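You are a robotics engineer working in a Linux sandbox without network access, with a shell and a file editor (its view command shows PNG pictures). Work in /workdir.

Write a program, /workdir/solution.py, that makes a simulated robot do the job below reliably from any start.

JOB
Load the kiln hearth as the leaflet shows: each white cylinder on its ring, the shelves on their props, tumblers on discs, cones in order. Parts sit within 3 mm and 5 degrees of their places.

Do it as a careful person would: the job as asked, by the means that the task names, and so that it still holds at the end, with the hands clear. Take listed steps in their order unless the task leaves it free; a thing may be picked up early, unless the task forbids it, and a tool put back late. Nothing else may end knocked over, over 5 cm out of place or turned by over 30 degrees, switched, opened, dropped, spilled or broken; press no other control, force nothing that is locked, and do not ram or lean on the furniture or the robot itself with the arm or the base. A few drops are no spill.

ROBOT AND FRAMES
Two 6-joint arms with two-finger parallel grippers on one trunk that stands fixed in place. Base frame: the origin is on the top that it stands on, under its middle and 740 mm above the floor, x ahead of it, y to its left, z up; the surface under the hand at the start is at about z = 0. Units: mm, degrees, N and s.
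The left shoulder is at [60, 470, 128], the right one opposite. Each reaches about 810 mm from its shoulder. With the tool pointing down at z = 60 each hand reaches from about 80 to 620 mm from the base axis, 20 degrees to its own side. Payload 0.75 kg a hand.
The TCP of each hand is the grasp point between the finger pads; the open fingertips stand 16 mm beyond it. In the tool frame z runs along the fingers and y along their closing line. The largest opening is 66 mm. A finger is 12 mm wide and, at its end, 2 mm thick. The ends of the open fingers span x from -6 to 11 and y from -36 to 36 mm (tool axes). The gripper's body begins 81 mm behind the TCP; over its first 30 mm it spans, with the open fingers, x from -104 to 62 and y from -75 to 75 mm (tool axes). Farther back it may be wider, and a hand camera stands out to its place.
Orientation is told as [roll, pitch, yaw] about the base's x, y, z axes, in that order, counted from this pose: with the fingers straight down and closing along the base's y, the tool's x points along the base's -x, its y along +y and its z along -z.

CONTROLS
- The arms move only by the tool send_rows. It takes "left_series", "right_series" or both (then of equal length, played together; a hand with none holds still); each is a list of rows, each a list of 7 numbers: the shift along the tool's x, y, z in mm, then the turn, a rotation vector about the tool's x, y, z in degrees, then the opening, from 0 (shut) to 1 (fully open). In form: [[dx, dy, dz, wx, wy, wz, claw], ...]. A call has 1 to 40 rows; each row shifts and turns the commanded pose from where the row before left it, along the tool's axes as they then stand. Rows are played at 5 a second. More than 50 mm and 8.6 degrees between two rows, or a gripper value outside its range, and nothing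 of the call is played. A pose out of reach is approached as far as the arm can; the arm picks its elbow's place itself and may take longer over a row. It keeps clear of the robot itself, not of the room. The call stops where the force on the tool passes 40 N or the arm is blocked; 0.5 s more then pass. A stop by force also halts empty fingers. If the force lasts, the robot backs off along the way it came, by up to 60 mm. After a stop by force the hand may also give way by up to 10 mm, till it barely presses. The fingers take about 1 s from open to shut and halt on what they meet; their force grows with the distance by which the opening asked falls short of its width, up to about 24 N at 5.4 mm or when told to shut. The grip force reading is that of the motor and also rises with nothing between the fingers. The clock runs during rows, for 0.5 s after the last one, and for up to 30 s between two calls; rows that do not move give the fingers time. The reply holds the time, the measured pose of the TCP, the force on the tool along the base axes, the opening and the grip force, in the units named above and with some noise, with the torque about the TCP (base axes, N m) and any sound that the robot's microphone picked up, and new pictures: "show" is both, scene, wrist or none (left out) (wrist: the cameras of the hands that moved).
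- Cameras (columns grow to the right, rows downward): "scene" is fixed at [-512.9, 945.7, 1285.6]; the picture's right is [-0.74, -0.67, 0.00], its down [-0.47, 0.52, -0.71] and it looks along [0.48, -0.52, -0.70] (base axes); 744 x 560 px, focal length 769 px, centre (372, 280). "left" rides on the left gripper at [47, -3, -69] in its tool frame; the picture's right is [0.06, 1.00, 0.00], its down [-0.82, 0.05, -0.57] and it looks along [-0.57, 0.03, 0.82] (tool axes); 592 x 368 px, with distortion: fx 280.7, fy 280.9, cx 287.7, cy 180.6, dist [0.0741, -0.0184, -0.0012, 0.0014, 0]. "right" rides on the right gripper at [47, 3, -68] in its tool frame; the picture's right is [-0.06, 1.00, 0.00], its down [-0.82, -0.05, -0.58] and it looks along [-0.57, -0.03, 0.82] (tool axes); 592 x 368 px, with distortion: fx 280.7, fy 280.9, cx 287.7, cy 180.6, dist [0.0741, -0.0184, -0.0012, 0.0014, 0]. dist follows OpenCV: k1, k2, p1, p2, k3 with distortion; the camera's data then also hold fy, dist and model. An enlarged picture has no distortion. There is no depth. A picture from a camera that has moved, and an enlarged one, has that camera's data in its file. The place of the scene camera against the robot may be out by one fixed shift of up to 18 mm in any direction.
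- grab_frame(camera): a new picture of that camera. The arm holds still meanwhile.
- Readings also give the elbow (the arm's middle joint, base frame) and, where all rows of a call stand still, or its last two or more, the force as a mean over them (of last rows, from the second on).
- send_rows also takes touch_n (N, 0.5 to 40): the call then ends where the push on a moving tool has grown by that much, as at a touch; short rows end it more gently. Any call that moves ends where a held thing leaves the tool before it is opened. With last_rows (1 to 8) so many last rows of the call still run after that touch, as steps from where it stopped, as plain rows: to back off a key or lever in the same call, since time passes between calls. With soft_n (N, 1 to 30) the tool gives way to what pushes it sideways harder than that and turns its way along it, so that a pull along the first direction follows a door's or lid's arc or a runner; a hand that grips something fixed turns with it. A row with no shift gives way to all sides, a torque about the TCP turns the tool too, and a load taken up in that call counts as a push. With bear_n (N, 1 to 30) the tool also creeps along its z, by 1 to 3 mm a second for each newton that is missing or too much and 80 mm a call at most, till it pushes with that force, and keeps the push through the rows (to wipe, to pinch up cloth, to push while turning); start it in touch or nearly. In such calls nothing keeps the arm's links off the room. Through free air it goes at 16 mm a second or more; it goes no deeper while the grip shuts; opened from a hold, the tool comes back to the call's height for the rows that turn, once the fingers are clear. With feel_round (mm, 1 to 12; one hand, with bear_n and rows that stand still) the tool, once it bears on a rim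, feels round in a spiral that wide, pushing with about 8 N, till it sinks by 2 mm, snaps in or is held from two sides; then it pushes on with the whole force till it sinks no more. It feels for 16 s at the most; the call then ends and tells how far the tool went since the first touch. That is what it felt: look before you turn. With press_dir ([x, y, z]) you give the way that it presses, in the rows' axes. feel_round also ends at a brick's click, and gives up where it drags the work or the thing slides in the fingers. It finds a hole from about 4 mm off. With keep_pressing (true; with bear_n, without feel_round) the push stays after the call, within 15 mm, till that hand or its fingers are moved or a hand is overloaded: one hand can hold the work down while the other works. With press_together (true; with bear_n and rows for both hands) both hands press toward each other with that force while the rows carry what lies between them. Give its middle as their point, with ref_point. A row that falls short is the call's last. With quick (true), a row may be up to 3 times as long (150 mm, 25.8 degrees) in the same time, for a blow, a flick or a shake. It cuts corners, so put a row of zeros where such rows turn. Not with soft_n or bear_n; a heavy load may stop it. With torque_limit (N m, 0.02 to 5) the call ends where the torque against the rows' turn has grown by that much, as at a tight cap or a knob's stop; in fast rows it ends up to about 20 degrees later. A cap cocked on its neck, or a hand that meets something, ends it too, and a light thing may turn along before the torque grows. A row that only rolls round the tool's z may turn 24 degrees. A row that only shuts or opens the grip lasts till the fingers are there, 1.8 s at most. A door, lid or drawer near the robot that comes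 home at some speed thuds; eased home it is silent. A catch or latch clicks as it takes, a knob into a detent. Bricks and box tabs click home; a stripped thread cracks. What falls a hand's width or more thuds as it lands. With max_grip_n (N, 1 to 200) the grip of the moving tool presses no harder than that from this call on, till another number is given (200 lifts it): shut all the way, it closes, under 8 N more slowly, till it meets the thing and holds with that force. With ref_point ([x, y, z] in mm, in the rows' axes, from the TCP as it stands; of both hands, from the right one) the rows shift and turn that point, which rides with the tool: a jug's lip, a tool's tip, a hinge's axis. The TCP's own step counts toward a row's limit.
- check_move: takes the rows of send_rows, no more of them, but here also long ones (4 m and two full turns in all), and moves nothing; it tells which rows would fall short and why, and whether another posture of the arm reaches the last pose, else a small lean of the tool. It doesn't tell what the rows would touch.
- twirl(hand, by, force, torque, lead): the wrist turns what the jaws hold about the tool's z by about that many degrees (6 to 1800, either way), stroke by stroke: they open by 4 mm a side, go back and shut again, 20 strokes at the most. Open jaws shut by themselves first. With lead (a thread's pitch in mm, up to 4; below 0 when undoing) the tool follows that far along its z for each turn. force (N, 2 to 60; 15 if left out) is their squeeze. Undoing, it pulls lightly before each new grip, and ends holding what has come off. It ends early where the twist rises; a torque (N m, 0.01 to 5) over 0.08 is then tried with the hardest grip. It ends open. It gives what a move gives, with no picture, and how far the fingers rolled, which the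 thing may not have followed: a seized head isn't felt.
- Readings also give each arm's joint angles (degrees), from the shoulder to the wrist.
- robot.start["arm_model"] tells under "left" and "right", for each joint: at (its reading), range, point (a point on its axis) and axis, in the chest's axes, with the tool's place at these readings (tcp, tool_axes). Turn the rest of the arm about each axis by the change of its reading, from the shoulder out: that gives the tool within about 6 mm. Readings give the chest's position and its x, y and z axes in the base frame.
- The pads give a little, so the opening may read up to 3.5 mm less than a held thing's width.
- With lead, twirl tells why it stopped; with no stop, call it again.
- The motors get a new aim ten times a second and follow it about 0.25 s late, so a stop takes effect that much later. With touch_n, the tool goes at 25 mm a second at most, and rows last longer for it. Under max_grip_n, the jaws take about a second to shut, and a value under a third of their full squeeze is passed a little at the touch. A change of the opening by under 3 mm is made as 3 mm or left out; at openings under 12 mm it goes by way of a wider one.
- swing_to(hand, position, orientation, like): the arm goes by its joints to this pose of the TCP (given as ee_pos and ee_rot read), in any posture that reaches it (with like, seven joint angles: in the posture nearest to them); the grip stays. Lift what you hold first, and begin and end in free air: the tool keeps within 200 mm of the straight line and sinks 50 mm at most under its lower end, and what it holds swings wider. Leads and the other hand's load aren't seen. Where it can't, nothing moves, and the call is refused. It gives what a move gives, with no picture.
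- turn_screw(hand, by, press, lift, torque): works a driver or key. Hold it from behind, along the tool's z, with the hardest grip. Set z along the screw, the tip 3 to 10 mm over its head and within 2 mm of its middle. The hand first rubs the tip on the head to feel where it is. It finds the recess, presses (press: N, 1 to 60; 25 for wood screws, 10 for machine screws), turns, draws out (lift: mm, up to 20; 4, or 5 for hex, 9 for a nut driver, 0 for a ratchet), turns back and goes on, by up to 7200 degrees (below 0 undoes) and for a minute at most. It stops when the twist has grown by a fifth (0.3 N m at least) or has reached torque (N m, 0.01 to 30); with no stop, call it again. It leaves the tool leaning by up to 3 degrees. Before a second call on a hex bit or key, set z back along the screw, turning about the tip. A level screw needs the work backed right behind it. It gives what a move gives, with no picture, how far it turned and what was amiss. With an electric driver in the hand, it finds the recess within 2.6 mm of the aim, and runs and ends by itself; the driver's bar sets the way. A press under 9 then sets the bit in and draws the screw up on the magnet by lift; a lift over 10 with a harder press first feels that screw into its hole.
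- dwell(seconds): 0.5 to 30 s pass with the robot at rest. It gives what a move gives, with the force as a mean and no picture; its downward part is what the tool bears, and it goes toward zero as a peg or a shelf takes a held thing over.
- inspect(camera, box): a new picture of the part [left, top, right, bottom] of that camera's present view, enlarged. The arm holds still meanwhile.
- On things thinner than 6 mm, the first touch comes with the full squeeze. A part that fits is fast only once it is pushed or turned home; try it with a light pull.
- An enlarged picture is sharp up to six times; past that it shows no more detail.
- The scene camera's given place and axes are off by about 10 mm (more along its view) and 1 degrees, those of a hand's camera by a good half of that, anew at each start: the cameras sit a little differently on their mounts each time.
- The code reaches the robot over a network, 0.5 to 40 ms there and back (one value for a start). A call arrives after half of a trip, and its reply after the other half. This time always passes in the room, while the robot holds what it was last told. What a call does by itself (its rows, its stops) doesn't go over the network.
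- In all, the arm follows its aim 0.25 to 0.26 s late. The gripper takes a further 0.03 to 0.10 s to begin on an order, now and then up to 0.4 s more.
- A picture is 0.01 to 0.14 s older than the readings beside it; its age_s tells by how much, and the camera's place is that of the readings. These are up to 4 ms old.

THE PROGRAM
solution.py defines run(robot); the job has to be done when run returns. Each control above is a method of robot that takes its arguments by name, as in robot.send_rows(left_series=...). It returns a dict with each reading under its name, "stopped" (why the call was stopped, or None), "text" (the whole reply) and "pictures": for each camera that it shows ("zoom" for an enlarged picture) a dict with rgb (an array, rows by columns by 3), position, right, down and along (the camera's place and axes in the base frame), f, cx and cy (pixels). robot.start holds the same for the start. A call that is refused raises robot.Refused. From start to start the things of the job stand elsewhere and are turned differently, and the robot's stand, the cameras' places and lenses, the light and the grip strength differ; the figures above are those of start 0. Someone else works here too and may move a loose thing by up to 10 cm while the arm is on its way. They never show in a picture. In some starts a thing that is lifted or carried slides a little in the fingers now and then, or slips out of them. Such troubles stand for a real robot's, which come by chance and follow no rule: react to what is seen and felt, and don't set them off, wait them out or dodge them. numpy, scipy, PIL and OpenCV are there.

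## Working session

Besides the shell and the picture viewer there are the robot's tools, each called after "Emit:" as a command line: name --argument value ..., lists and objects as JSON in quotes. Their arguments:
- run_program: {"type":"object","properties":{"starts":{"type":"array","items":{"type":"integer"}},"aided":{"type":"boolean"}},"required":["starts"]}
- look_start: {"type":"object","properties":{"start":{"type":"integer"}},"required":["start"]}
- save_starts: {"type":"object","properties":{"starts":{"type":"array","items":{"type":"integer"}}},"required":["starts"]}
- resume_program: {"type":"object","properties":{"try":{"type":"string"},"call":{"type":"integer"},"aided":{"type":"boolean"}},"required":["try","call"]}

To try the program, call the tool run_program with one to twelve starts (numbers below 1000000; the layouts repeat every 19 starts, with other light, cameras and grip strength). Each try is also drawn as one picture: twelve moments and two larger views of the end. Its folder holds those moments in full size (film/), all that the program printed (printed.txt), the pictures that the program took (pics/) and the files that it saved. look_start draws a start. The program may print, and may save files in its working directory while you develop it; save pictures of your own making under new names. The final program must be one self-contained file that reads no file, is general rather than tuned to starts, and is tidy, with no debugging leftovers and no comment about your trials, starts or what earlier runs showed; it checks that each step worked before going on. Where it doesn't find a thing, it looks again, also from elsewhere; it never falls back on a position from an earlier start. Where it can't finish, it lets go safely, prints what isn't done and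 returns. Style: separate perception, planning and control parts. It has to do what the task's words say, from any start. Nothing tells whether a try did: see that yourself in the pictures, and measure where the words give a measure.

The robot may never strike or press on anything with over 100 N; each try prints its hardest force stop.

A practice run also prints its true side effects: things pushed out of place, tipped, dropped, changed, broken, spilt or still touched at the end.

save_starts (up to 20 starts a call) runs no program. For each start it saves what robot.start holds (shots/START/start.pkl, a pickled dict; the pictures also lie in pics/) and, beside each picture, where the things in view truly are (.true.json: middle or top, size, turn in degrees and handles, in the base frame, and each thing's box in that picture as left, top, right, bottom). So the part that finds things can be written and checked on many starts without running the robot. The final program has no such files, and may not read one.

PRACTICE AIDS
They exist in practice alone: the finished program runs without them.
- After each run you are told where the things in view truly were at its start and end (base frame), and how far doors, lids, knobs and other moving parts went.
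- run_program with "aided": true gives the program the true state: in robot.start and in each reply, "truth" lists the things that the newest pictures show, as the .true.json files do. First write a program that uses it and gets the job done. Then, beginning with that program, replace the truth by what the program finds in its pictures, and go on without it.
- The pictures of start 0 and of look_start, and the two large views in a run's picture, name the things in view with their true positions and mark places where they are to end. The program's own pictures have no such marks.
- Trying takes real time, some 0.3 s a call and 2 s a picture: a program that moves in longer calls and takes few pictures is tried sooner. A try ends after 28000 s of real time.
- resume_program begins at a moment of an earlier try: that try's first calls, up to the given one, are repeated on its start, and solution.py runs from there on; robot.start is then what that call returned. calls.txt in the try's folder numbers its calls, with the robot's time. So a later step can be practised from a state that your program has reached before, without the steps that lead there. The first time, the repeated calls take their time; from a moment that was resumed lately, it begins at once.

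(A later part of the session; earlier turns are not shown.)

```bash
cd /workdir; cat src/g3_handling.py src/h_job.py
```

```text
# ======================================================================================================
# Control: picking and placing, guided by the cameras
# ======================================================================================================

NUDGES = np.vstack([np.zeros((2, 3)), at_height(polygon(0.8, 3), 0)])   # of the aim, on each try at a recess
ARM_DRIFT = np.diag(np.repeat([1.0, 0.3], 3) ** 2)   # the covariance of a calibrated arm's error
IN_HAND = (1.2, 0.3, 1.2, 0.5, 1.0, 0.7)             # how well a part's place in the fingers is known, along the tool's axes


class Handler:
    """Carries out one transfer."""

    def __init__(self, cell, transfer, slot):
        self.cell, self.world, self.transfer, self.slot = cell, cell.world, transfer, slot
        self.arm, self.thing = transfer.arm, transfer.thing
        self.camera, self.calibrated = cell.cameras[self.arm], self.arm.model
        self.width, self.opening = float(transfer.grasp.widths), float(transfer.grasp.openings)
        self.origin = self.thing.pose
        self.grip = self.first_grip = None   # the tool's pose in the frame of the part, while that is held
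        self.mishap = None                   # where the tool was when trouble came

    @property
    def others(self):
        return self.world.bodies(self.thing)

    def lose(self, thing, why):
        self.world.forget(thing)
        raise Lost(f"the {thing.kind.name} {why}", thing.position)

    def check_surroundings(self, spot):
        """Make sure that the loose parts round a spot are still where they were."""
        near = [other for other in self.world.loose
                if other is not self.thing and np.linalg.norm(other.position - spot) < 200]
        if near:
            points = np.vstack([other.corners for other in near])
            views = [self.camera.view(points, 1.1), self.cell.scene.view(points, 1.1)]
            for other in near:
                if not still_there(views, other, self.world.bodies(other)):
                    self.lose(other, "is no longer where it was")

    def sight_resting(self, views, reach):
        """Measure the part; as the level that it rests on is known, an error of height is the arm's."""
        arm, thing = self.arm, self.thing
        fit = fit_resting(views, thing, self.others, reach)
        found = part(thing.kind, fit.shift @ thing.pose)
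        log(f"   sight {twist_between(thing.pose, found.pose)} sup {fit.support:.2f} ev {fit.evidence:.0f}"); snap("sight", views, [found], self.others)  # dev
        if fit.support < 0.4 and fit.expected > 25:
            self.lose(thing, "is not where it should be")
        thing.pose = seated(found)
        if np.linalg.norm(turn_vector(fit.shift[:3, :3])) > 30 and thing.kind.turns:
            raise Trouble(f"the {thing.kind.name} is turned otherwise than it seemed")
        arm.model = arm.model.moved(make_pose(position=thing.position - found.position))

    def close_up(self, padding=1.4):
        return [self.camera.view(self.thing.corners, padding)]

    def approach(self):
        """Bring the open fingers round the part; returns the grasp in the part's frame."""
        arm, thing, cell = self.arm, self.thing, self.cell
        grip = inverse(thing.pose) @ self.transfer.tool
        cell.make_way(arm)
        arm.asked_opening = self.opening
        cell.go(arm, arm.model.joints(lookout(arm.model, self.transfer.tool, self.opening, cell.obstacles(arm))))
        self.sight_resting(self.close_up(1.8), 8.0)
        self.check_surroundings(thing.position)
        if Relief(self.others).room((thing.pose @ grip)[None], hand_points([self.opening])[0])[0] < 0.6 * TIGHTEST:
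            raise Trouble(f"there is no room for that grasp on the {thing.kind.name}")
        up = way_out(thing.pose @ grip)
        arm.glide(shifted(thing.pose @ grip, HOVER * up), 20.0)
        self.sight_resting(self.close_up(), 4.0)
        arm.settle(shifted(thing.pose @ grip, HOVER * up), 1.2)
        arm.glide(shifted(thing.pose @ grip, 4 * up), 10.0)
        self.sight_resting(self.close_up(), 3.0)
        arm.settle(shifted(thing.pose @ grip, 4 * up), 0.9)
        arm.glide(thing.pose @ grip, 3.0, free=False)
        log("   at grasp", twist_between(thing.pose @ grip, arm.tool))  # dev
        return grip

    def grasp(self):
        """Shut the fingers on the part, and measure where that has left it."""
        arm, thing, grip = self.arm, self.thing, self.approach()
        arm.set_fingers(0, self.transfer.grasp.forces)
        log(f"   gap {arm.opening:.1f} of {self.width:.1f}", twist_between(thing.pose @ grip, arm.tool))  # dev
        if not arm.holding or not -4.5 < arm.opening - self.width < (4.0 if thing.kind in CONES else 1.5):
            raise Trouble(f"the fingers did not close squarely on the {thing.kind.name}")
        across, closing = arm.tool[:3, :2].T
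        centring = closing * (closing @ twist_between(thing.pose @ grip, arm.tool)[:3])
        centred = Body(thing.shape, motion(np.append(centring, across * self.transfer.skew), transform(arm.tool, PADS)) @ thing.pose)
        views = self.close_up()
        fit = register(views, [centred], centred.position, (0.7, 0.7, 0.3, 0.5, 0.5, 1.5), 1.5, self.others)
        log(f"   closed {twist_between(np.eye(4), inverse(arm.tool) @ fit.shift @ arm.tool, 9 * Z)} sup {fit.support:.2f} ev {fit.evidence:.0f}"); snap("closed", views, [Body(thing.shape, fit.shift @ centred.pose)], self.others)  # dev
        self.origin = thing.pose = fit.shift @ centred.pose
        self.grip = self.first_grip = inverse(thing.pose) @ arm.tool

    def slide(self, goal):
        self.move_part(shifted(self.thing.pose, (goal[:3, 3] - self.thing.position) * [1, 1, 0]), 6.0, free=False)
        self.let_go(goal)
        self.sight_resting(self.close_up(1.8), 8.0)

    def raise_part(self):
        self.move_part(shifted(self.thing.pose, HOVER * Z), 9.0)
        self.arm.model = self.calibrated
        self.sight_held(self.close_up())

    def track(self):
        self.thing.pose = self.arm.tool @ inverse(self.grip)

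    def move_part(self, pose, stride, within=None, free=True):
        """Take the held part in a straight line to a pose, and settle it there if a tolerance is given."""
        try:
            self.arm.glide(pose @ self.grip, stride, free)
            if within:
                self.arm.settle(pose @ self.grip, within)
        finally:
            self.track()

    def sight_held(self, views):
        arm, thing = self.arm, self.thing
        if not arm.holding:
            raise Trouble(f"the {thing.kind.name} slipped out")
        self.track()
        fit = fit_held(views, thing, arm.tool, self.first_grip, self.others)
        snap("held", views, [Body(thing.shape, fit.shift @ thing.pose)], self.others)  # dev
        self.adopt(fit)
        return fit

    def adopt(self, fit):
        """Take over a fit of the held part, if the pictures bear it out."""
        if fit.support > 0.4:
            self.thing.pose = fit.shift @ self.thing.pose
            self.grip = inverse(self.thing.pose) @ self.arm.tool

    def look_over_load(self):
        """Views of the part from the hand and from afar, lined up with the load; and the covariance of the arm's error."""
        arm, world, pivot = self.arm, self.world, transform(self.arm.tool, PADS)
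        load, others = world.load, world.bodies(*world.load)
        near = [*self.close_up(), self.camera.view(np.vstack([body.corners for body in load]), 1.0)]
        afar = [self.cell.scene.view(self.thing.corners, 1.3)]
        fit = line_up(near, load, pivot, ARM_DRIFT, 2.5, others)
        arm.model = arm.model.moved(inverse(fit.shift))
        check = line_up(afar, load, pivot, (0.8, 0.8, 0.8, 0.05, 0.05, 0.05), 2.0, others)
        log(f"   drift {twist_between(np.eye(4), fit.shift, pivot)} sup {fit.support:.2f} ev {fit.evidence:.0f} scene {twist_between(np.eye(4), check.shift, pivot)[:3]} {check.support:.2f}/{check.evidence:.0f}"); snap("drift", [near[1], *afar], load, others)  # dev
        if max(fit.support, check.support) < 0.3 and fit.expected > 100:
            raise Shifted("the hearth is no longer where it was")
        if self.slot.depth and self.slot.bases:   # a socket leaves so little play that its plaque is measured each time
            plaque = world.loaded[self.slot.bases[0]]
            found = register(near, [plaque], plaque.position, (1, 1, 0.1, 0.05, 0.05, 1), 3.0, world.bodies(plaque))
            log(f"   plaque {twist_between(np.eye(4), found.shift, plaque.position)} {found.support:.2f}/{found.evidence:.0f}")  # dev
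            if found.support > 0.5:
                plaque.pose = found.shift @ plaque.pose
                line_up(afar, [plaque], pivot, (0.4, 0.4, 0.4, 0.02, 0.02, 0.02), 1.0, world.bodies(plaque))
        for view in (near[0], *afar):
            blank_edges(view, load, others)
        return near[:1], afar, doubt(fit, ARM_DRIFT)

    def sight_over_load(self):
        """Measure the held part against the load: with the hand's camera, and then what that leaves open from afar."""
        near, afar, spread = self.look_over_load()
        spread = spread + doubt(self.sight_held(near), tool_spread(self.arm.tool, IN_HAND))
        fit = register(afar, [self.thing], transform(self.arm.tool, PADS), spread, 2.5, self.others, play=0.3)
        log(f"   afar {twist_between(np.eye(4), fit.shift, fit.pivot)} {fit.support:.2f}/{fit.evidence:.0f}")  # dev
        self.adopt(fit)

    def bring_above(self, goals):
        """Carry the part over the best of the goals; returns that goal and the height from which to let go."""
        arm, thing, relief = self.arm, self.thing, Relief(self.others)
        for _ in range(4):
            goal, drop = plan_placing(arm, thing, self.width, goals, relief)
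            above = shifted(goal, HOVER * Z)
            if np.linalg.norm(twist_between(thing.pose, above)) < 10:
                return goal, drop
            self.cell.go(arm, arm.model.joints(above @ self.grip), thing)
            self.sight_held(self.close_up())
        raise Trouble(f"the {thing.kind.name} keeps moving in the fingers")

    def lower(self, pose, depth):
        """Bring the part down to a pose: without pressing on a level, and into a recess while it goes on sinking."""
        def height():
            return self.thing.position[2] - pose[2, 3]

        if not depth:
            self.move_part(shifted(pose, 0.007 * self.thing.shape.bounds[1] * Z), 3.0, free=False)
        before = np.inf
        while depth and 1.2 < height() < before - 0.7:
            before = height()
            self.move_part(shifted(pose, max(before - 4.5, -2.0) * Z), 3.0, free=False)

    def has_arrived(self, pose, depth, slack):
        """Whether the held part is near enough to a pose to be let go."""
        across, height, angle = map(np.linalg.norm, np.split(twist_between(pose, self.thing.pose), [2, 3]))
        return angle < 3 * slack and (across < 2 * slack and height < 0.4 * depth if depth else across < slack and height < 3 * slack)

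    def set_down(self, pose, depth, slack):
        """Settle the part just over a pose and lower it; again if the joints' friction has led it astray."""
        for growth in (1.0, 1.15, 1.3):
            self.move_part(shifted(pose, (depth + 2.8) * Z), 5.0, 0.6 * slack)
            above = twist_between(pose, self.thing.pose)  # dev
            if self.thing.position[2] - pose[2, 3] > depth + 5.3:   # something is in the way
                log("   in the way", above)  # dev
                break
            self.lower(pose, depth)
            log("   lowered", above[:3], twist_between(pose, self.thing.pose), self.arm.force)  # dev
            if self.has_arrived(pose, depth, growth * slack):
                break

    def aim(self, goal, final):
        """Measure the held part; returns the goal, brought up to date."""
        if not final:
            self.sight_held(self.close_up())
            return goal
        self.sight_over_load()
        return nearest_symmetry(self.thing.kind, self.world.target(self.slot), goal)

    def place(self, goals, final):
        """Set the part down at one of the goals, let go once it is seen to be there, and see where it has come to rest."""
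        depth, slack = (self.slot.depth, 0.9) if final else (0.0, 2.0)
        for attempt, nudge in enumerate(NUDGES):
            goal, drop = self.bring_above(goals)
            if not final:
                self.check_surroundings(goal[:3, 3])
            for height in (12, 5)[:1 + (depth > POCKET_DEPTH)]:
                self.move_part(shifted(self.aim(goal, final), (drop + depth + height) * Z), 10.0)
            goal = self.aim(goal, final)
            self.set_down(shifted(goal, drop * Z + nudge * (depth > 0)), depth, slack)
            goal = self.aim(goal, final)
            log("   at goal", twist_between(shifted(goal, drop * Z), self.thing.pose))  # dev
            if self.has_arrived(shifted(goal, drop * Z), depth, slack * (1.9 + 0.3 * attempt)):
                return self.release(goal, final)
            self.lift()
        raise Trouble(f"the {self.thing.kind.name} does not go into its place")

    def straighten(self, goal):
        """Set a part right where it lies, with its riders in it."""
        self.set_down(self.aim(goal, True), 0.0, 0.7)
        self.release(goal, True)

    def release(self, goal, final):
        self.let_go(goal)
        self.sight_resting(sum(self.look_over_load()[:2], []) if final else self.close_up(), 5.0)

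    def lift(self):
        self.arm.back_off(HOVER * Z)
        self.track()

    def let_go(self, goal):
        self.arm.set_fingers(self.opening)
        self.thing.pose, self.grip = goal, None
        self.arm.back_off(HOVER * way_out(self.arm.tool))

    def put_aside(self):
        """Get rid of the held part: on a free spot, or where it was taken, or else on whatever lies under it."""
        thing, relief = self.thing, Relief(self.others)
        self.lift()
        for downs in ([-Z], thing.kind.rests[1:2], None):
            goals = self.origin[None] if downs is None else relay_poses(thing.kind, relief, self.world.table, thing.position, downs)
            try:
                return self.place(goals, False)
            except Trouble as trouble:
                log("   put aside:", trouble)  # dev
                if self.grip is None:
                    raise
                if not self.arm.holding:
                    return self.recover()
        with contextlib.suppress(Trouble):
            self.arm.back_off(Z * (relief.height(thing.corners) - thing.corners[:, 2]).max())
        self.track()
        self.let_go(thing.pose)
        self.lose(thing, "had to be let go")

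    def recover(self):
        """After trouble, leave the hand empty and clear of the part."""
        arm = self.arm
        if self.grip is not None and arm.holding and not self.world.riders(self.thing):
            return self.put_aside()
        if arm.holding:
            arm.set_fingers(self.opening)
        if self.grip is not None:
            self.track()
        arm.back_off(HOVER * way_out(arm.tool))
        if self.grip is not None:
            self.lose(self.thing, "slipped out")

    def run(self):
        try:
            self.grasp()
            if self.transfer.grasp.forces == GENTLE:
                return self.slide(self.transfer.goal)
            if self.world.riders(self.thing):
                return self.straighten(self.transfer.goal)
            self.raise_part()
            self.place(self.transfer.goal[None], self.transfer.final)
        except Trouble as trouble:
            log("TROUBLE", trouble)  # dev
            self.mishap = self.arm.tool[:3, 3]
            self.recover()
            raise
        finally:
            self.arm.model = self.calibrated


# ======================================================================================================
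# The job
# ======================================================================================================

class Job:
    """Loads the leaflet's places in their order, and checks each."""

    MOST_STEPS = 18   # for any one place

    def __init__(self, robot):
        self.cell = Cell(robot)
        self.world = self.cell.world
        self.surveyor = Surveyor(self.cell)
        self.planner = Planner(self.world, self.cell.arms)
        self.steps, self.placings = Counter(), Counter()

    @property
    def open_slots(self):
        return [slot for slot in PLAN if slot not in self.world.loaded]

    def prepare(self):
        self.surveyor.calibrate()
        self.surveyor.survey()
        self.surveyor.search_everywhere(2)

    def choose(self, slot):
        """The next transfer for a slot. While there is none, the parts for it are looked at anew."""
        world = self.world
        for _ in range(5):
            if not any(thing.kind is slot.kind for thing in world.loose):
                self.surveyor.search_everywhere(2)
            transfer = self.planner.next_transfer(slot)
            if transfer:
                return transfer
            log("NOTE no transfer")  # dev
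            world.trim_clutter(5.0)
            for thing in [thing for thing in world.loose if thing.kind is slot.kind]:
                world.forget(thing)
                self.surveyor.search(thing.position)
        raise Trouble(f"no {slot.kind.name} was found that the hands can take")

    def limit(self, slot):
        """The share of the tolerance that a part may use: the more often it was placed, the more."""
        return min(0.58 + 0.08 * self.placings[slot], 0.93)

    def review(self):
        """Look the load over; a part that others hold in place is only taken up again if it is beyond the tolerance."""
        free = [slot for slot, thing in self.world.loaded.items() if not slot.depth and self.planner.topmost(thing) is thing]
        self.surveyor.review({slot: self.limit(slot) + 0.06 if slot in free else 1.0 for slot in PLAN})

    def advance(self, slot):
        """Count a part that is seen at a slot as loaded, or else make one transfer towards that."""
        self.steps[slot] += 1
        if self.steps[slot] > self.MOST_STEPS:
            raise Trouble(f"the {slot.name} could not be brought to its place")
        for thing in self.world.loose:
            if thing.kind is slot.kind and self.world.error(slot, thing) < self.limit(slot):
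                self.world.loaded[slot] = thing
                return
        checkpoint(self)  # dev
        transfer = self.choose(slot)
        log(f"{slot.name}: {transfer.thing.kind.name} at {transfer.thing.position} by {transfer.arm.hand} tilt {angle_between(transfer.tool[:3, 2], -Z):.0f} skew {transfer.skew} cost {transfer.cost:.1f} final {transfer.final} to {transfer.goal[:3, 3]}")  # dev
        self.world.unload(transfer.thing)
        handler = Handler(self.cell, transfer, slot)
        try:
            handler.run()
            self.placings[slot] += transfer.final
            if transfer.final: log(f"RESULT {slot.name} {3 * self.world.error(slot, transfer.thing):.1f} mm {misplacement(transfer.thing, self.world.target(slot))[1]:.1f} deg")  # dev
        except Trouble as trouble:
            self.take_stock(transfer, trouble)
            if np.linalg.norm((handler.mishap - self.world.hearth.position)[:2]) < 220:
                self.review()

    def take_stock(self, transfer, trouble):
        """After a transfer has failed, find what has moved and note what to shun."""
        if isinstance(trouble, Shifted):
            self.surveyor.follow_hearth()
        else:
            self.planner.failures.append((transfer, 0.4 if isinstance(trouble, Lost) else 1.0))
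        if isinstance(trouble, Lost):
            log("LOST", trouble)  # dev
            self.surveyor.search(trouble.near)
            self.surveyor.search_everywhere(2)

    def work(self):
        """Load everything; the load is looked over before the shelves cover it, and at the end."""
        for stage in (list(itertools.takewhile(lambda slot: slot.kind is not SHELF, PLAN)), PLAN):
            while self.open_slots and self.open_slots[0] in stage:
                self.advance(self.open_slots[0])
                if not self.open_slots or self.open_slots[0] not in stage:
                    self.review()

    def withdraw(self):
        for arm in self.cell.arms:
            self.cell.park(arm)


def run(robot):
    job = Job(robot)
    try:
        job.prepare()
        job.work()
    except (Trouble, robot.Refused) as trouble:
        print(f"Stopped: {trouble}.")
    job.withdraw()
    names = [slot.name for slot in job.open_slots]
    print(f"Not loaded: {', '.join(names)}." if names else "The hearth is loaded as the leaflet shows.")
```

```bash
cd /workdir; cat dev/ed.py dev/ck.py dev/p1.py dev/build.py; cat src/g2_survey.py
```

```text
def sub(f,a,b,n=1):
    f=f if f[0]=='/' else __import__('glob').glob(f'/workdir/src/{f}*')[0]
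    s=open(f).read(); assert s.count(a)>=1,(f,a); open(f,'w').write(s.replace(a,b) if n==0 else s.replace(a,b,n))
def between(f,a,b,new):
    """replace from the start of a up to (not including) b; b=None: to the end"""
    f=f if f[0]=='/' else __import__('glob').glob(f'/workdir/src/{f}*')[0]
    s=open(f).read(); i=s.index(a); j=len(s) if b is None else s.index(b,i+1); open(f,'w').write(s[:i]+new+s[j:])
"""offline access to checkpoints: job=ck('023_start21',1196)"""
import os,sys; sys.path.insert(0,'/workdir/dev'); os.makedirs('/tmp/ck',exist_ok=True); os.chdir('/tmp/ck')
import live
from live import *
def ck(run,n):
    live.ST['robot']=type('R',(),{'n':0})()
    return undump(f'/workdir/runs/{run}/ck/{n}.pkl')
from lib import *
from types import SimpleNamespace as NS
KN={k.name:k for k in KINDS}
def world_of(s):
    F=pickle.load(open(f'/workdir/data/found{s}.pkl','rb')); S=pickle.load(open(f'/workdir/data/s{s}.pkl','rb'))
    w=World(); w.parts=[part(KN[n],seated(part(KN[n],p))) for n,p in F['parts']]; fx=[Body(sh,p) for sh,p in zip((BOARDS[1],BOARDS[-1],LEAFLET),F['fix'])]
    w.hearth=Body(HEARTH,F['hearth']); w.table=Body(TABLETOP,F['table']); w.boards=fx[:2]
    w.fixtures=[fx[2],Body(WALLS,w.table.pose)]; w.clutter=[Body(solids_shape(Solid(c)),np.eye(4)) for c in F['clutter']]
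    arms=[NS(model=ArmModel(m.side,m.given_mount,m.errors),joints=PARKS[0],hand='LR'[i]) for i,m in enumerate(S['models'])]
    return w,arms
if __name__=='__main__':
  for s in map(int,sys.argv[1:]):
    w,arms=world_of(s); pl=Planner(w,arms); out=[]; t=time.time()
    for slot in PLAN:
        for k in range(6):
            for q in range(4):
                tr=pl.next_transfer(slot)
                if tr: break
                w.trim_clutter(6.); out.append('trim')
            if not tr:
                out.append(f'**{slot.name} NONE**'); p=[p for p in w.loose if p.kind is slot.kind][0]; p.pose=w.target(slot); w.loaded[slot]=p; break
            txt=f'{tr.arm.hand}{angle_between(tr.tool[:3,2],-Z):.0f}/{tr.cost:.0f}'+(f's{tr.skew}' if tr.skew else '')
            if not tr.final or tr.cost>12: out.append(f'{slot.name}:{"" if tr.thing.kind is slot.kind else "["+tr.thing.kind.name+"]"}{txt}'+('' if tr.final else f'->{tr.goal[:3,3].astype(int).tolist()}'))
            tr.thing.pose=tr.goal
            if tr.final: w.loaded[slot]=tr.thing; break
    print(s,f'{time.time()-t:.0f}s',w.hearth.position[:2].astype(int),'; '.join(out),flush=True)
import glob,re
s=''.join(open(f).read() for f in sorted(glob.glob('/workdir/src/*.py')))
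s='\n'.join(l for l in s.split('\n') if not l.endswith('# dev'))
s=s.replace('except Trouble as trouble:\n                if self.grip','except Trouble:\n                if self.grip').replace('except Trouble as trouble:\n            self.recover','except Trouble:\n            self.recover')
s=re.sub(r'\n{4,}','\n\n\n',s)
open('/workdir/solution.py','w').write(s); compile(s,'solution.py','exec'); print(len(s.split('\n')),'lines')


# ======================================================================================================
# Control: moving the cameras to calibrate them and to find the things
# ======================================================================================================

SURVEY_ROUNDS = [[(200, 480), (200, 250), (350, 340), (500, 250), (520, 480)],
                 [(330, 600), (90, 330), (130, 100), (370, 60), (350, 350), (620, 330), (620, 600)],
                 [(180, 560), (60, 220), (240, 150), (260, 400), (440, 200), (450, 450), (650, 450)]]


class Surveyor:
    def __init__(self, cell):
        self.cell, self.world = cell, cell.world
        self.random, self.searches = np.random.default_rng(0), 0

    def sight_from_scene(self):
        """Find the hearth with the scene camera; while the arms hide it, they are parked in other ways."""
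        cell = self.cell
        for posture in [None, *PARKS]:
            for arm in cell.arms:
                with contextlib.suppress(Trouble):
                    cell.park(arm) if posture is None else cell.go(arm, posture)
            pose, support = find_hearth(cell.scene.tiles(1)[0])
            hearth = Body(HEARTH, pose)
            sighting = support > 0.3 and sight_hearth(cell.scene.view(hearth.corners, 1.3), hearth)
            if sighting:
                return flat_pose(*pose[:2, 3], 0, yaw_of(pose)), sighting
        raise Trouble("the hearth was not found")

    def sight_from_arm(self, arm, sightings):
        """Look at the hearth from many postures, and refine the arms' models with each look."""
        cell, hearth, seen = self.cell, self.world.hearth, sightings[arm]
        for count in (10, 6, 6):
            target = hearth.position + Z * HEARTH_TOP
            for posture in calibration_postures(arm.model, target, arm.joints, cell.obstacles(arm), count, self.random):
                with contextlib.suppress(Trouble):
                    cell.go(arm, posture)
                sighting = sight_hearth(cell.cameras[arm].view(hearth.corners, 1.1 if len(seen) > 2 else 1.7), hearth)
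                if sighting:
                    sighting.joints = arm.joints
                    seen.append(sighting)
                    models, hearth.pose = calibrate([a.model for a in sightings], list(sightings.values()), hearth.pose)
                    for each, model in zip(sightings, models):
                        each.model = model
            log(arm.hand, "sightings", len(seen), np.array([np.linalg.norm(twist_between(arm.model.camera(s.joints), hearth.pose @ s.camera, hearth.position)[:3]) for s in seen]))  # dev
            if len(seen) >= 8:
                return cell.park(arm)
        raise Trouble(f"the {arm.hand} hand's camera does not see the hearth")

    def calibrate(self):
        """Calibrate the arms and the cameras on the hearth; anew if the hearth was moved meanwhile."""
        cell = self.cell
        for arm in cell.arms:
            arm.anchor()
        pose, sighting = self.sight_from_scene()
        for _ in range(3):
            self.world.hearth, before = Body(HEARTH, pose), sighting
            sightings = {arm: [] for arm in cell.arms}
            with contextlib.suppress(Trouble):
                for arm in cell.arms:
                    self.sight_from_arm(arm, sightings)
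            pose, sighting = self.sight_from_scene()
            moved = twist_between(inverse(before.camera), inverse(sighting.camera))
            log("hearth in scene moved", moved)  # dev
            if min(map(len, sightings.values())) >= 8 and np.linalg.norm(moved[:2]) < 2 and np.linalg.norm(moved[3:]) < 1:
                cell.scene.pose = place_scene_camera(cell.scene, sighting, self.world.hearth)
                return
        raise Trouble("the cameras could not be calibrated")

    def look_from_above(self, arm, target, distance, shuffle, slants=(10, 25, 35)):
        """Views of a spot from a near posture; or, with some shuffle (degrees), from one that is less near."""
        cell = self.cell
        postures = viewpoints(arm.model, target, (distance,), slants)
        ways = travel(arm.joints, postures) + self.random.uniform(0, shuffle, len(postures))
        postures = postures[np.argsort(ways)[:80]]
        postures = postures[arm_clearance(arm.model, postures, WIDEST, cell.obstacles(arm)) >= 40]
        cell.make_way(arm)
        for posture in postures[:20:7]:
            with contextlib.suppress(Trouble):
                arm.asked_opening = WIDEST
                cell.go(arm, posture)
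                return cell.cameras[arm].tiles(2)
        return []

    def scene_views(self, centres, half):
        """Views of squares round some centres; of those that a parked arm hides, also with that arm swung aside."""
        cell = self.cell
        squares = [np.vstack([level_grid(centre, half, half, half / 4) + z * Z for z in (0, 70)]) for centre in centres]
        views = [cell.scene.view(square, 1.0) for square in squares]
        for arm in cell.arms:
            unseen = [square[hidden(arm.model, arm.joints, square, cell.scene.pose[:3, 3])] for square in squares]
            again = [square for square, points in zip(squares, unseen) if len(points) > 0.2 * len(square)]
            if again:
                cell.park(arm, [np.vstack(unseen)])
                views += [cell.scene.view(square, 1.0) for square in again]
                cell.park(arm)
        return views

    def survey_views(self, spots, shuffle):
        """For each camera, views of the whole worktop."""
        cell, views = self.cell, {}
        for arm in cell.arms:
            views[cell.cameras[arm]] = [view for x, y in spots
                                        for view in self.look_from_above(arm, np.array([x, y * arm.side, 20.0]), 380, shuffle)]
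            cell.park(arm)
        views[cell.scene] = self.scene_views(itertools.product((140, 370, 600), np.arange(-2, 3) * 250), 120)
        return views

    def find_missing(self, views, grid):
        """Add the missing parts that the views show to the world; returns those that are not plainly seen."""
        world = self.world
        known = world.bodies(*world.clutter)
        found = find_parts(views, world.missing, world.hints, grid, world.supports, known) if world.missing else []
        for c in found: log(f"  found {c.part.kind.name} {c.part.position} tilt {angle_between(c.part.pose[:3, 2], Z):.0f} sup {c.fit.support:.2f} col {c.colour:.2f}")  # dev
        for candidate in found:
            candidate.part.pose = seated(candidate.part)
            world.add(candidate.part)
        return [candidate.part for candidate in found if not candidate.plain]

    def survey(self):
        """Find the table, the fixtures, the parts and whatever else lies about."""
        world, by_camera = self.world, self.survey_views(SURVEY_ROUNDS[0], 0)
        for camera, views in by_camera.items():
            camera.neutral = balance_colours(views)
        views = sum(by_camera.values(), [])
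        wanted = [(BOARDS[1], 280 * Y), (BOARDS[-1], -280 * Y), (LEAFLET, 160 * X), (TABLETOP, -20 * X)]
        found = find_fixtures(views, [(shape, world.hearth.position + offset) for shape, offset in wanted], world.hearth)
        log("fixtures", *[f"{b.position[:2]} {yaw_of(b.pose):.1f} {f.support:.2f};" for b, f in found], "hearth", world.hearth.position)  # dev
        *world.boards, leaflet, world.table = [body for body, _ in found]
        world.fixtures = [leaflet]
        doubtful = self.find_missing(views, level_grid(*WORKTOP, GRID))
        world.clutter = find_clutter(views, world.bodies(), world.table)
        world.fixtures.append(Body(WALLS, world.table.pose))
        for thing in doubtful:
            world.forget(thing)

    def search(self, near):
        """Look for the missing parts round a spot, from two sides."""
        cell = self.cell
        arm = min(cell.arms, key=lambda each: np.linalg.norm(each.tool[:3, 3] - near))
        views = [view for shuffle in (0, 150) for view in self.look_from_above(arm, near * [1, 1, 0] + 30 * Z, 340, shuffle)]
        cell.park(arm)
        views += self.scene_views(rectangle(160, 160, *near[:2]), 90)
        self.find_missing(views, level_grid(near[:2], 170, 170, GRID))

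    def search_everywhere(self, rounds):
        """While parts are missing, look over the whole worktop again, each time from elsewhere."""
        for _ in range(rounds):
            if self.world.missing:
                self.searches += 1
                spots, shuffle = SURVEY_ROUNDS[self.searches % len(SURVEY_ROUNDS)], 60 * (self.searches // 2)
                self.find_missing(sum(self.survey_views(spots, shuffle).values(), []), level_grid(*WORKTOP, GRID))

    def views_of_load(self, shuffle):
        """Slanting views from both hands, lined up with the hearth and its load."""
        world, views = self.world, []
        middle = np.mean([body.position for body in world.load], axis=0)
        for arm in self.cell.arms:
            own = self.look_from_above(arm, middle, 300, shuffle, (40, 50))
            fit = line_up(own, world.load, middle, (3, 3, 3, 1, 1, 1), 5.0, world.bodies(*world.load))
            log(f"  review {arm.hand} {len(own)} sup {fit.support:.2f}", twist_between(np.eye(4), fit.shift, middle))  # dev
            views += own
            self.cell.park(arm)
        return views

    def follow_hearth(self):
        """Find the hearth anew; its load has gone along with it."""
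        world, cell = self.world, self.cell
        for arm in cell.arms:
            cell.park(arm)
        pose, _ = find_hearth(cell.scene.tiles(1)[0])
        shift = flat_pose(*pose[:2, 3], 0, yaw_of(pose)) @ inverse(world.hearth.pose)
        views, pivot = [cell.scene.view(transform(shift, world.hearth.corners), 1.6)], world.hearth.position
        fits = [register(views, world.load, pivot, (150, 150, 0.1, 0.02, 0.02, 30), reach, start=start)
                for start, reach in ((shift, 4.0), (np.eye(4), 4.0), (np.eye(4), 20.0))]
        shift = max(fits, key=lambda fit: fit.merit).shift
        for body in world.load:
            body.pose = shift @ body.pose

    def review(self, limits):
        """Look the load over. A part that two looks show to be gone or beyond its limit no longer counts as loaded."""
        world, faults = self.world, dict(self.world.loaded)
        for shuffle in (0, 120):
            if faults:
                views = self.views_of_load(shuffle)
                snap("review", views, world.load)  # dev
                errors = {slot: measure_loaded(views, world, slot) for slot in PLAN if slot in faults}
                faults = {slot: error for slot, error in errors.items() if error > limits[slot]}
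        for slot, error in faults.items():
            log("FAULT", slot.name, f"{error:.2f}")  # dev
            (world.unload if error < np.inf else world.forget)(world.loaded[slot])
        if np.inf in faults.values():
            self.search(world.hearth.position)
```

```bash
cd /workdir; cat src/d2_finder.py
```

```text
# ======================================================================================================
# Perception: finding the fixtures and the parts
# ======================================================================================================

WORKTOP = (np.array([340.0, 0.0]), 390.0, 760.0)   # the middle and the half sizes of the area to search
GRID = 3.0
SEARCH_ORDER = [[SHELF, DISC, GREEN, BLUE, *CONES, TILE], [WIDE, MEDIUM, NARROW, PROP], [PLAQUE]]


def balance_colours(views):
    """Take the commonest colour on the table, in the views of one camera, as its neutral grey."""
    grid = level_grid(*WORKTOP, 12)
    tints = np.vstack([view.tints(grid[view.sees(grid)]) + view.neutral for view in views])
    tints = tints[np.isfinite(tints[:, 0])]
    neutral = np.median(tints, 0)
    for width in (0.15, 0.08, 0.05, 0.05):
        neutral = np.average(tints, 0, np.exp(-(np.linalg.norm(tints - neutral, axis=1) / width) ** 4) + 1e-9)
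    for view in views:
        view.neutral = neutral
    return neutral


def likeness(tints, kind):
    """How well colours match a kind's, whose saturation may vary with the light, from 0 to 1."""
    miss, spread = tints - kind.tint, 0.08 + kind.mottle
    paler = miss @ unit(kind.tint)
    square = (dot(miss, miss) - paler ** 2) / spread ** 2 + (paler / (spread + 0.25 * np.linalg.norm(kind.tint))) ** 2
    return np.nan_to_num(np.exp(-0.5 * square), nan=0.7 if np.linalg.norm(kind.tint) < 0.4 else 0.1)


def colour_match(views, thing, others):
    """How well the pictures show the part's colour where it is supposed to be."""
    solid = thing.shape.solids[-1]
    points = transform(thing.pose, solid.centre + 0.7 * (solid.surface[::3] - solid.centre))
    tints = [view.tints(points[view.sees(points, others)]) for view in views]
    return likeness(np.vstack(tints), thing.kind).mean() if sum(map(len, tints)) else 0.0


def showing(views, body, others=(), most=8):
    """The views that show the body best."""
    points = transform(body.pose, body.shape.thinned(24).samples[:, :3])
    near = [view for view in views if view.contains(points).any()]
    worth = np.array([view.sees(points, others).mean() * (view.focal / np.linalg.norm(view.eye - body.position)) ** 0.5
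                      for view in near])
    return [near[index] for index in np.argsort(-worth)[:most] if worth[index] > 0]


class Scan:
    """A shape's turns, tried at a patch of places in some views, and the evidence for each."""

    def __init__(self, shape, poses, places, step, views, coverage=1.0):
        middle = places.mean(0)
        self.shape, self.step, self.views, self.weights = shape, step, views, (coverage + 0.7) ** -0.8
        self.poses, self.offsets = shifted(poses, middle), places - middle
        self.ratings = np.zeros((len(poses), len(places)))


def run_scans(views, scans):
    for view in views:
        for scan in scans:
            if view in scan.views:
                scan.ratings += scan.weights * rate_poses(view, scan.shape, scan.poses, scan.offsets, scan.step)
        for cell in [cell for cell in view.charts if cell == "powers" or cell < 4]:
            del view.charts[cell]


def patches(places, size):
    """The places' indices, grouped by their level and by squares of the size."""
    keys = np.floor(places / [size, size, 1]) @ [1, 1e3, 1e6]
    return [np.flatnonzero(keys == key) for key in np.unique(keys)]


def best_poses(scans, count, apart):
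    """The best rated poses of the scans that lie apart from each other."""
    if not scans:
        return []
    poses = np.concatenate([shifted(scan.poses[scan.ratings.argmax(0)], scan.offsets) for scan in scans])
    ratings = np.concatenate([scan.ratings.max(0) for scan in scans])
    return [poses[column] for _, column in best_ratings(ratings[None], poses[:, :3, 3], count, apart)]


def find_fixtures(views, wanted, hearth):
    """The level poses of large things, each given as its shape and the middle of the area where it may be."""
    poses = np.array([flat_pose(0, 0, 0, yaw) for yaw in np.arange(-12, 13, 3)])
    scans = []
    for shape, middle in wanted:
        grid, thin = level_grid(middle, 140, 220, 8.0), shape.thinned(180)
        near = showing(views, Body(shape, flat_pose(*middle)), most=24)
        scans.append([Scan(thin, poses, grid[patch], 8.0, near) for patch in patches(grid, 150)])
    run_scans(views, sum(scans, []))
    found = []
    for (shape, _), own in zip(wanted, scans):
        trials = [Body(shape, pose) for pose in best_poses(own, 4, 14)]
        fits = [register(showing(views, body, most=20), [body], body.position, (15, 15, 1, 0.2, 0.2, 3), 9, [hearth],
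                         play=0.7) for body in trials]
        fit, body = max(zip(fits, trials), key=lambda pair: pair[0].merit)
        pose = fit.shift @ body.pose
        found.append((Body(shape, flat_pose(*pose[:2, 3], 0, yaw_of(pose))), fit))
    return found


def resting_places(grid, supports):
    """The points of a level grid, raised to the top of what lies there; both levels near an edge."""
    places, covered = [], np.zeros(len(grid), bool)
    tops = [(transform(body.pose, solid.corners)[:, 2].max(), body, solid) for body in supports
            for solid in body.shape.solids if np.ptp(solid.corners, axis=0)[:2].min() > 28]
    for top, body, solid in sorted(tops, key=lambda entry: -entry[0]):
        inside = transform(inverse(body.pose), grid)
        inside[:, 2] = solid.centre[2]
        planes = solid.planes[np.abs(solid.planes[:, 2]) < 0.5]
        depth = (inside @ planes[:, :3].T + planes[:, 3]).max(1)
        places.append(grid[~covered & (depth < 5)] + Z * round(top))
        covered |= depth < -5
    return np.vstack([*places, grid[~covered]])


def busy(views, places):
    """Which places have edges near them in most views, unlike the bare table."""
    votes, seen = np.zeros(len(places)), np.zeros(len(places))
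    for view in views:
        inside = np.flatnonzero(view.contains(places))
        if len(inside):
            pixels, depth = view.project(places[inside])
            edged = ((view.tensor[::2, ::2, 0] + view.tensor[::2, ::2, 2] * 1.0) * TENSOR_UNIT > FAINT_EDGE ** 2)
            free = cv2.distanceTransform((~edged).astype(np.uint8), cv2.DIST_L2, 3)
            columns, rows = (pixels / 2).astype(int).T
            votes[inside] += 2 * free[rows, columns] * depth / view.focal < 30
            seen[inside] += 1
    return votes > 0.6 * seen


def rest_scans(views, kind, down, places, sights):
    """Scans for a kind lying with one direction down, at those places where its colour shows."""
    rest = kind.resting(down, 0, 0, 0, 0)
    extent = np.ptp(transform(rest, kind.shape.corners), axis=0)
    step = 2 * GRID if np.sort(extent)[1] > 40 else GRID
    stride = min(20, np.degrees(3 * step / extent[:2].max()))
    poses = np.array([kind.resting(down, 0, 0, 0, yaw) for yaw in kind.yaws(down, stride)])
    keep = np.all(np.round(places[:, :2] / GRID) % round(step / GRID) == 0, axis=1)
    places, sights = places[keep], sights[:, keep]
    if kind is SHELF and down is kind.rests[0]:
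        racked = places[:, 2] == BOARD_TOP
        places, sights = places[racked] + Z * (SLAT_TOP - BOARD_TOP), sights[:, racked]
    votes, seen = np.zeros(len(places)), np.zeros(len(places))
    for view, sight in zip(views, sights):
        inside = np.flatnonzero(sight)
        inside = inside[view.contains(places[inside] + rest[:3, 3])]
        votes[inside] += likeness(view.tints(places[inside] + rest[:3, 3]), kind) > 0.2
        seen[inside] += 1
    likely = votes > 0.3 * seen
    places, sights, thin = places[likely], sights[:, likely], kind.shape.thinned(100)
    scans = []
    for patch in patches(places, 100):
        if kind is SHELF:
            near = showing(views, Body(thin, shifted(rest, places[patch].mean(0))))
            scans.append(Scan(thin, poses, places[patch], step, near))
            continue
        shares = sights[:, patch].mean(1)
        chosen = [index for index in np.argsort(-shares) if shares[index] > 0.15]
        chosen = chosen[:np.searchsorted(np.cumsum(shares[chosen]), 4.5) + 1]
        scans.append(Scan(thin, poses, places[patch], step, [views[index] for index in chosen],
                          sights[chosen][:, patch].sum(0)))
    return scans


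@dataclass
class Candidate:
    part: Part
    fit: Fit
    colour: float

    @property
    def credible(self):
        return self.fit.support > 0.45 and self.colour > 0.35 and self.fit.evidence > 25

    @property
    def plain(self):
        return self.credible and self.fit.support > 0.66


def examine(views, thing, others, reach=6.0, play=0.6):
    """Fit a part to the views: as it would lie on a level, or leaning if that fits clearly better."""
    views = showing(views, thing, others)

    def fit_from(start, sink, lean):
        return register(views, [thing], thing.position, (8, 8, sink, lean, lean, 12), reach, others, start, play)

    fit = fit_from(np.eye(4), 1.5, 0.8)
    if fit.support > 0.17 and thing.kind is not SHELF:
        leaning = fit_from(fit.shift, 5, 10)
        if leaning.merit > fit.merit + 0.05 * fit.evidence:
            level = motion(twist_between(np.eye(4), leaning.shift, thing.position) * [1, 1, 0, 0, 0, 1], thing.position)
            fit = max(fit, fit_from(level, 1.5, 0.8), key=lambda f: f.merit)
            fit = leaning if leaning.merit > fit.merit + 0.05 * fit.evidence else fit
    found = part(thing.kind, fit.shift @ thing.pose)
    return Candidate(found, fit, colour_match(views, found, others) if views else 0.0)


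def overlap(a, b, depth=4.0):
    """Whether two bodies reach into each other, or a part has sunk into a fixture."""
    if not isinstance(b, Part):
        return b.distance(a.position[None])[0] < -2 or b.distance(a.corners).min() < -8
    if np.linalg.norm(a.position - b.position) > a.shape.bounds[1] + b.shape.bounds[1] + 20:
        return False
    if {a.kind, b.kind} - {*CONES} == {PLAQUE} and abs(a.position[2] - b.position[2]) > 22:   # a cone in its socket
        return False
    inner = [np.vstack([transform(body.pose, s.centre + (s.surface - s.centre) * share)
                        for s in body.shape.solids for share in (1.0, 0.5, 0.0)]) for body in (a, b)]
    thin = min(np.ptp(s.corners, axis=0).min() for body in (a, b) for s in body.shape.solids)
    return min(a.distance(inner[1]).min(), b.distance(inner[0]).min()) < -min(depth, 0.4 * thin)


def ranked_candidates(views, kind, scans, count, others):
    """Examine a kind's best rated poses till so many are plainly there or the tries are used up."""
    candidates = []
    for pose in best_poses(scans, 25 * count, 12):
        plain = [candidate.part for candidate in candidates if candidate.plain]
        if len(plain) >= count or len(candidates) >= 2 * count + 3:
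            break
        if not any(overlap(part(kind, pose), body, 9.0) for body in plain):
            first = examine(views, part(kind, pose), [*others, *plain])
            rivals = [examine(views, twin, [*others, *plain], 3.0) for twin in twins(first.part) if first.fit.support > 0.35]
            candidates.append(max([first, *rivals], key=lambda candidate: candidate.fit.merit))
    return candidates


def best_explanation(views, candidates, missing, others):
    """The credible candidates that explain the most without reaching into each other."""
    chosen = []
    for candidate in sorted(candidates, key=lambda c: -c.fit.merit * c.colour):
        kind, known = candidate.part.kind, [*others, *(c.part for c in chosen)]
        if candidate.fit.support > 0.3 and sum(c.part.kind is kind for c in chosen) < missing[kind]:
            if not any(overlap(candidate.part, body) for body in known):
                if not candidate.plain:
                    candidate = examine(views, candidate.part, known, 3.0)
                if candidate.credible:
                    chosen.append(candidate)
    return chosen


def find_parts(views, missing, hints, grid, supports, others):
    """Look for the missing parts (a count for each kind) among the other bodies: as hinted, and over a grid of places.

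    What is plainly seen in its usual way of lying is accepted first, which narrows the search for the rest.
    """
    places = resting_places(grid, supports)
    places = places[np.min([body.distance(places + 4 * Z) for body in others if body not in supports], axis=0) > 0]
    places = places[busy(views, places + 10 * Z)]
    tall = [body for body in others if body.shape is LEAFLET]
    sights = np.array([view.open_to(places + 20 * Z, tall) for view in views])
    found, doubtful, lacking = [], [examine(views, hint, others) for hint in hints], dict(missing)
    for rank, group in itertools.product(range(max(len(kind.rests) for kind in missing)), SEARCH_ORDER):
        kinds = [kind for kind in group if lacking.get(kind) and rank < len(kind.rests)]
        if kinds:
            known = [*others, *(candidate.part for candidate in found)]
            free = np.all([c.part.distance(places + 4 * Z) > 3 for c in found] + [places[:, 2] >= 0], axis=0)
            scans = {kind: rest_scans(views, kind, kind.rests[rank], places[free], sights[:, free]) for kind in kinds}
            run_scans(views, sum(scans.values(), []))
            fresh = [c for kind in kinds for c in ranked_candidates(views, kind, scans[kind], lacking[kind], known)]
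            chosen = best_explanation(views, doubtful + fresh, lacking, known)
            doubtful = [candidate for candidate in chosen if not candidate.plain]
            for candidate in chosen:
                if candidate.plain:
                    found.append(candidate)
                    lacking[candidate.part.kind] -= 1
    return found + doubtful


def find_clutter(views, known, table):
    """Bodies for whatever else lies on the table: the space that is coloured, not grey, in every view of it."""
    step, levels = 10.0, (12, 28, 44, 60, 76)
    grid = level_grid(*WORKTOP, step)
    grid = grid[table.distance(grid - 20 * Z) < -9]
    points = np.vstack([grid + Z * level for level in levels])
    points = points[np.min([body.distance(points) for body in known], axis=0) > 10]
    votes, seen = np.zeros(len(points)), np.zeros(len(points))
    for view in views:
        explained = np.zeros(view.size[::-1], np.uint8)
        for corners in (transform(body.pose, solid.corners) for body in known for solid in body.shape.solids):
            pixels, depth = view.project(corners)
            if depth.min() > 10:
                cv2.fillConvexPoly(explained, cv2.convexHull(pixels.astype(np.int32)), 1)
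        explained = cv2.dilate(explained, np.ones((9, 9), np.uint8))
        inside = np.flatnonzero(view.open_to(points, ()))
        pixels = view.project(points[inside])[0]
        on_table = table.distance(view.on_level(pixels, -20)) < 0
        coloured = np.linalg.norm(np.nan_to_num(view.tints(points[inside])), axis=1) > 0.3
        counts = ~explained[tuple(pixels.astype(int).T[::-1])].astype(bool) & (on_table | ~coloured)
        votes[inside] += coloured & counts
        seen[inside] += counts
    points = points[(votes >= 2) & (votes > 0.85 * seen)]
    if len(points) < 2:
        return []
    groups = fcluster(linkage(points), 1.7 * step, "distance")
    cell = block((-step, -step, -16), (step, step, 12)).corners
    heaps = [points[groups == group] for group in np.unique(groups)]
    return [Body(solids_shape(Solid((heap[:, None] + cell).reshape(-1, 3))), np.eye(4))
            for heap in heaps if len(heap) >= 12 and heap[:, 2].min() <= levels[1]]
```

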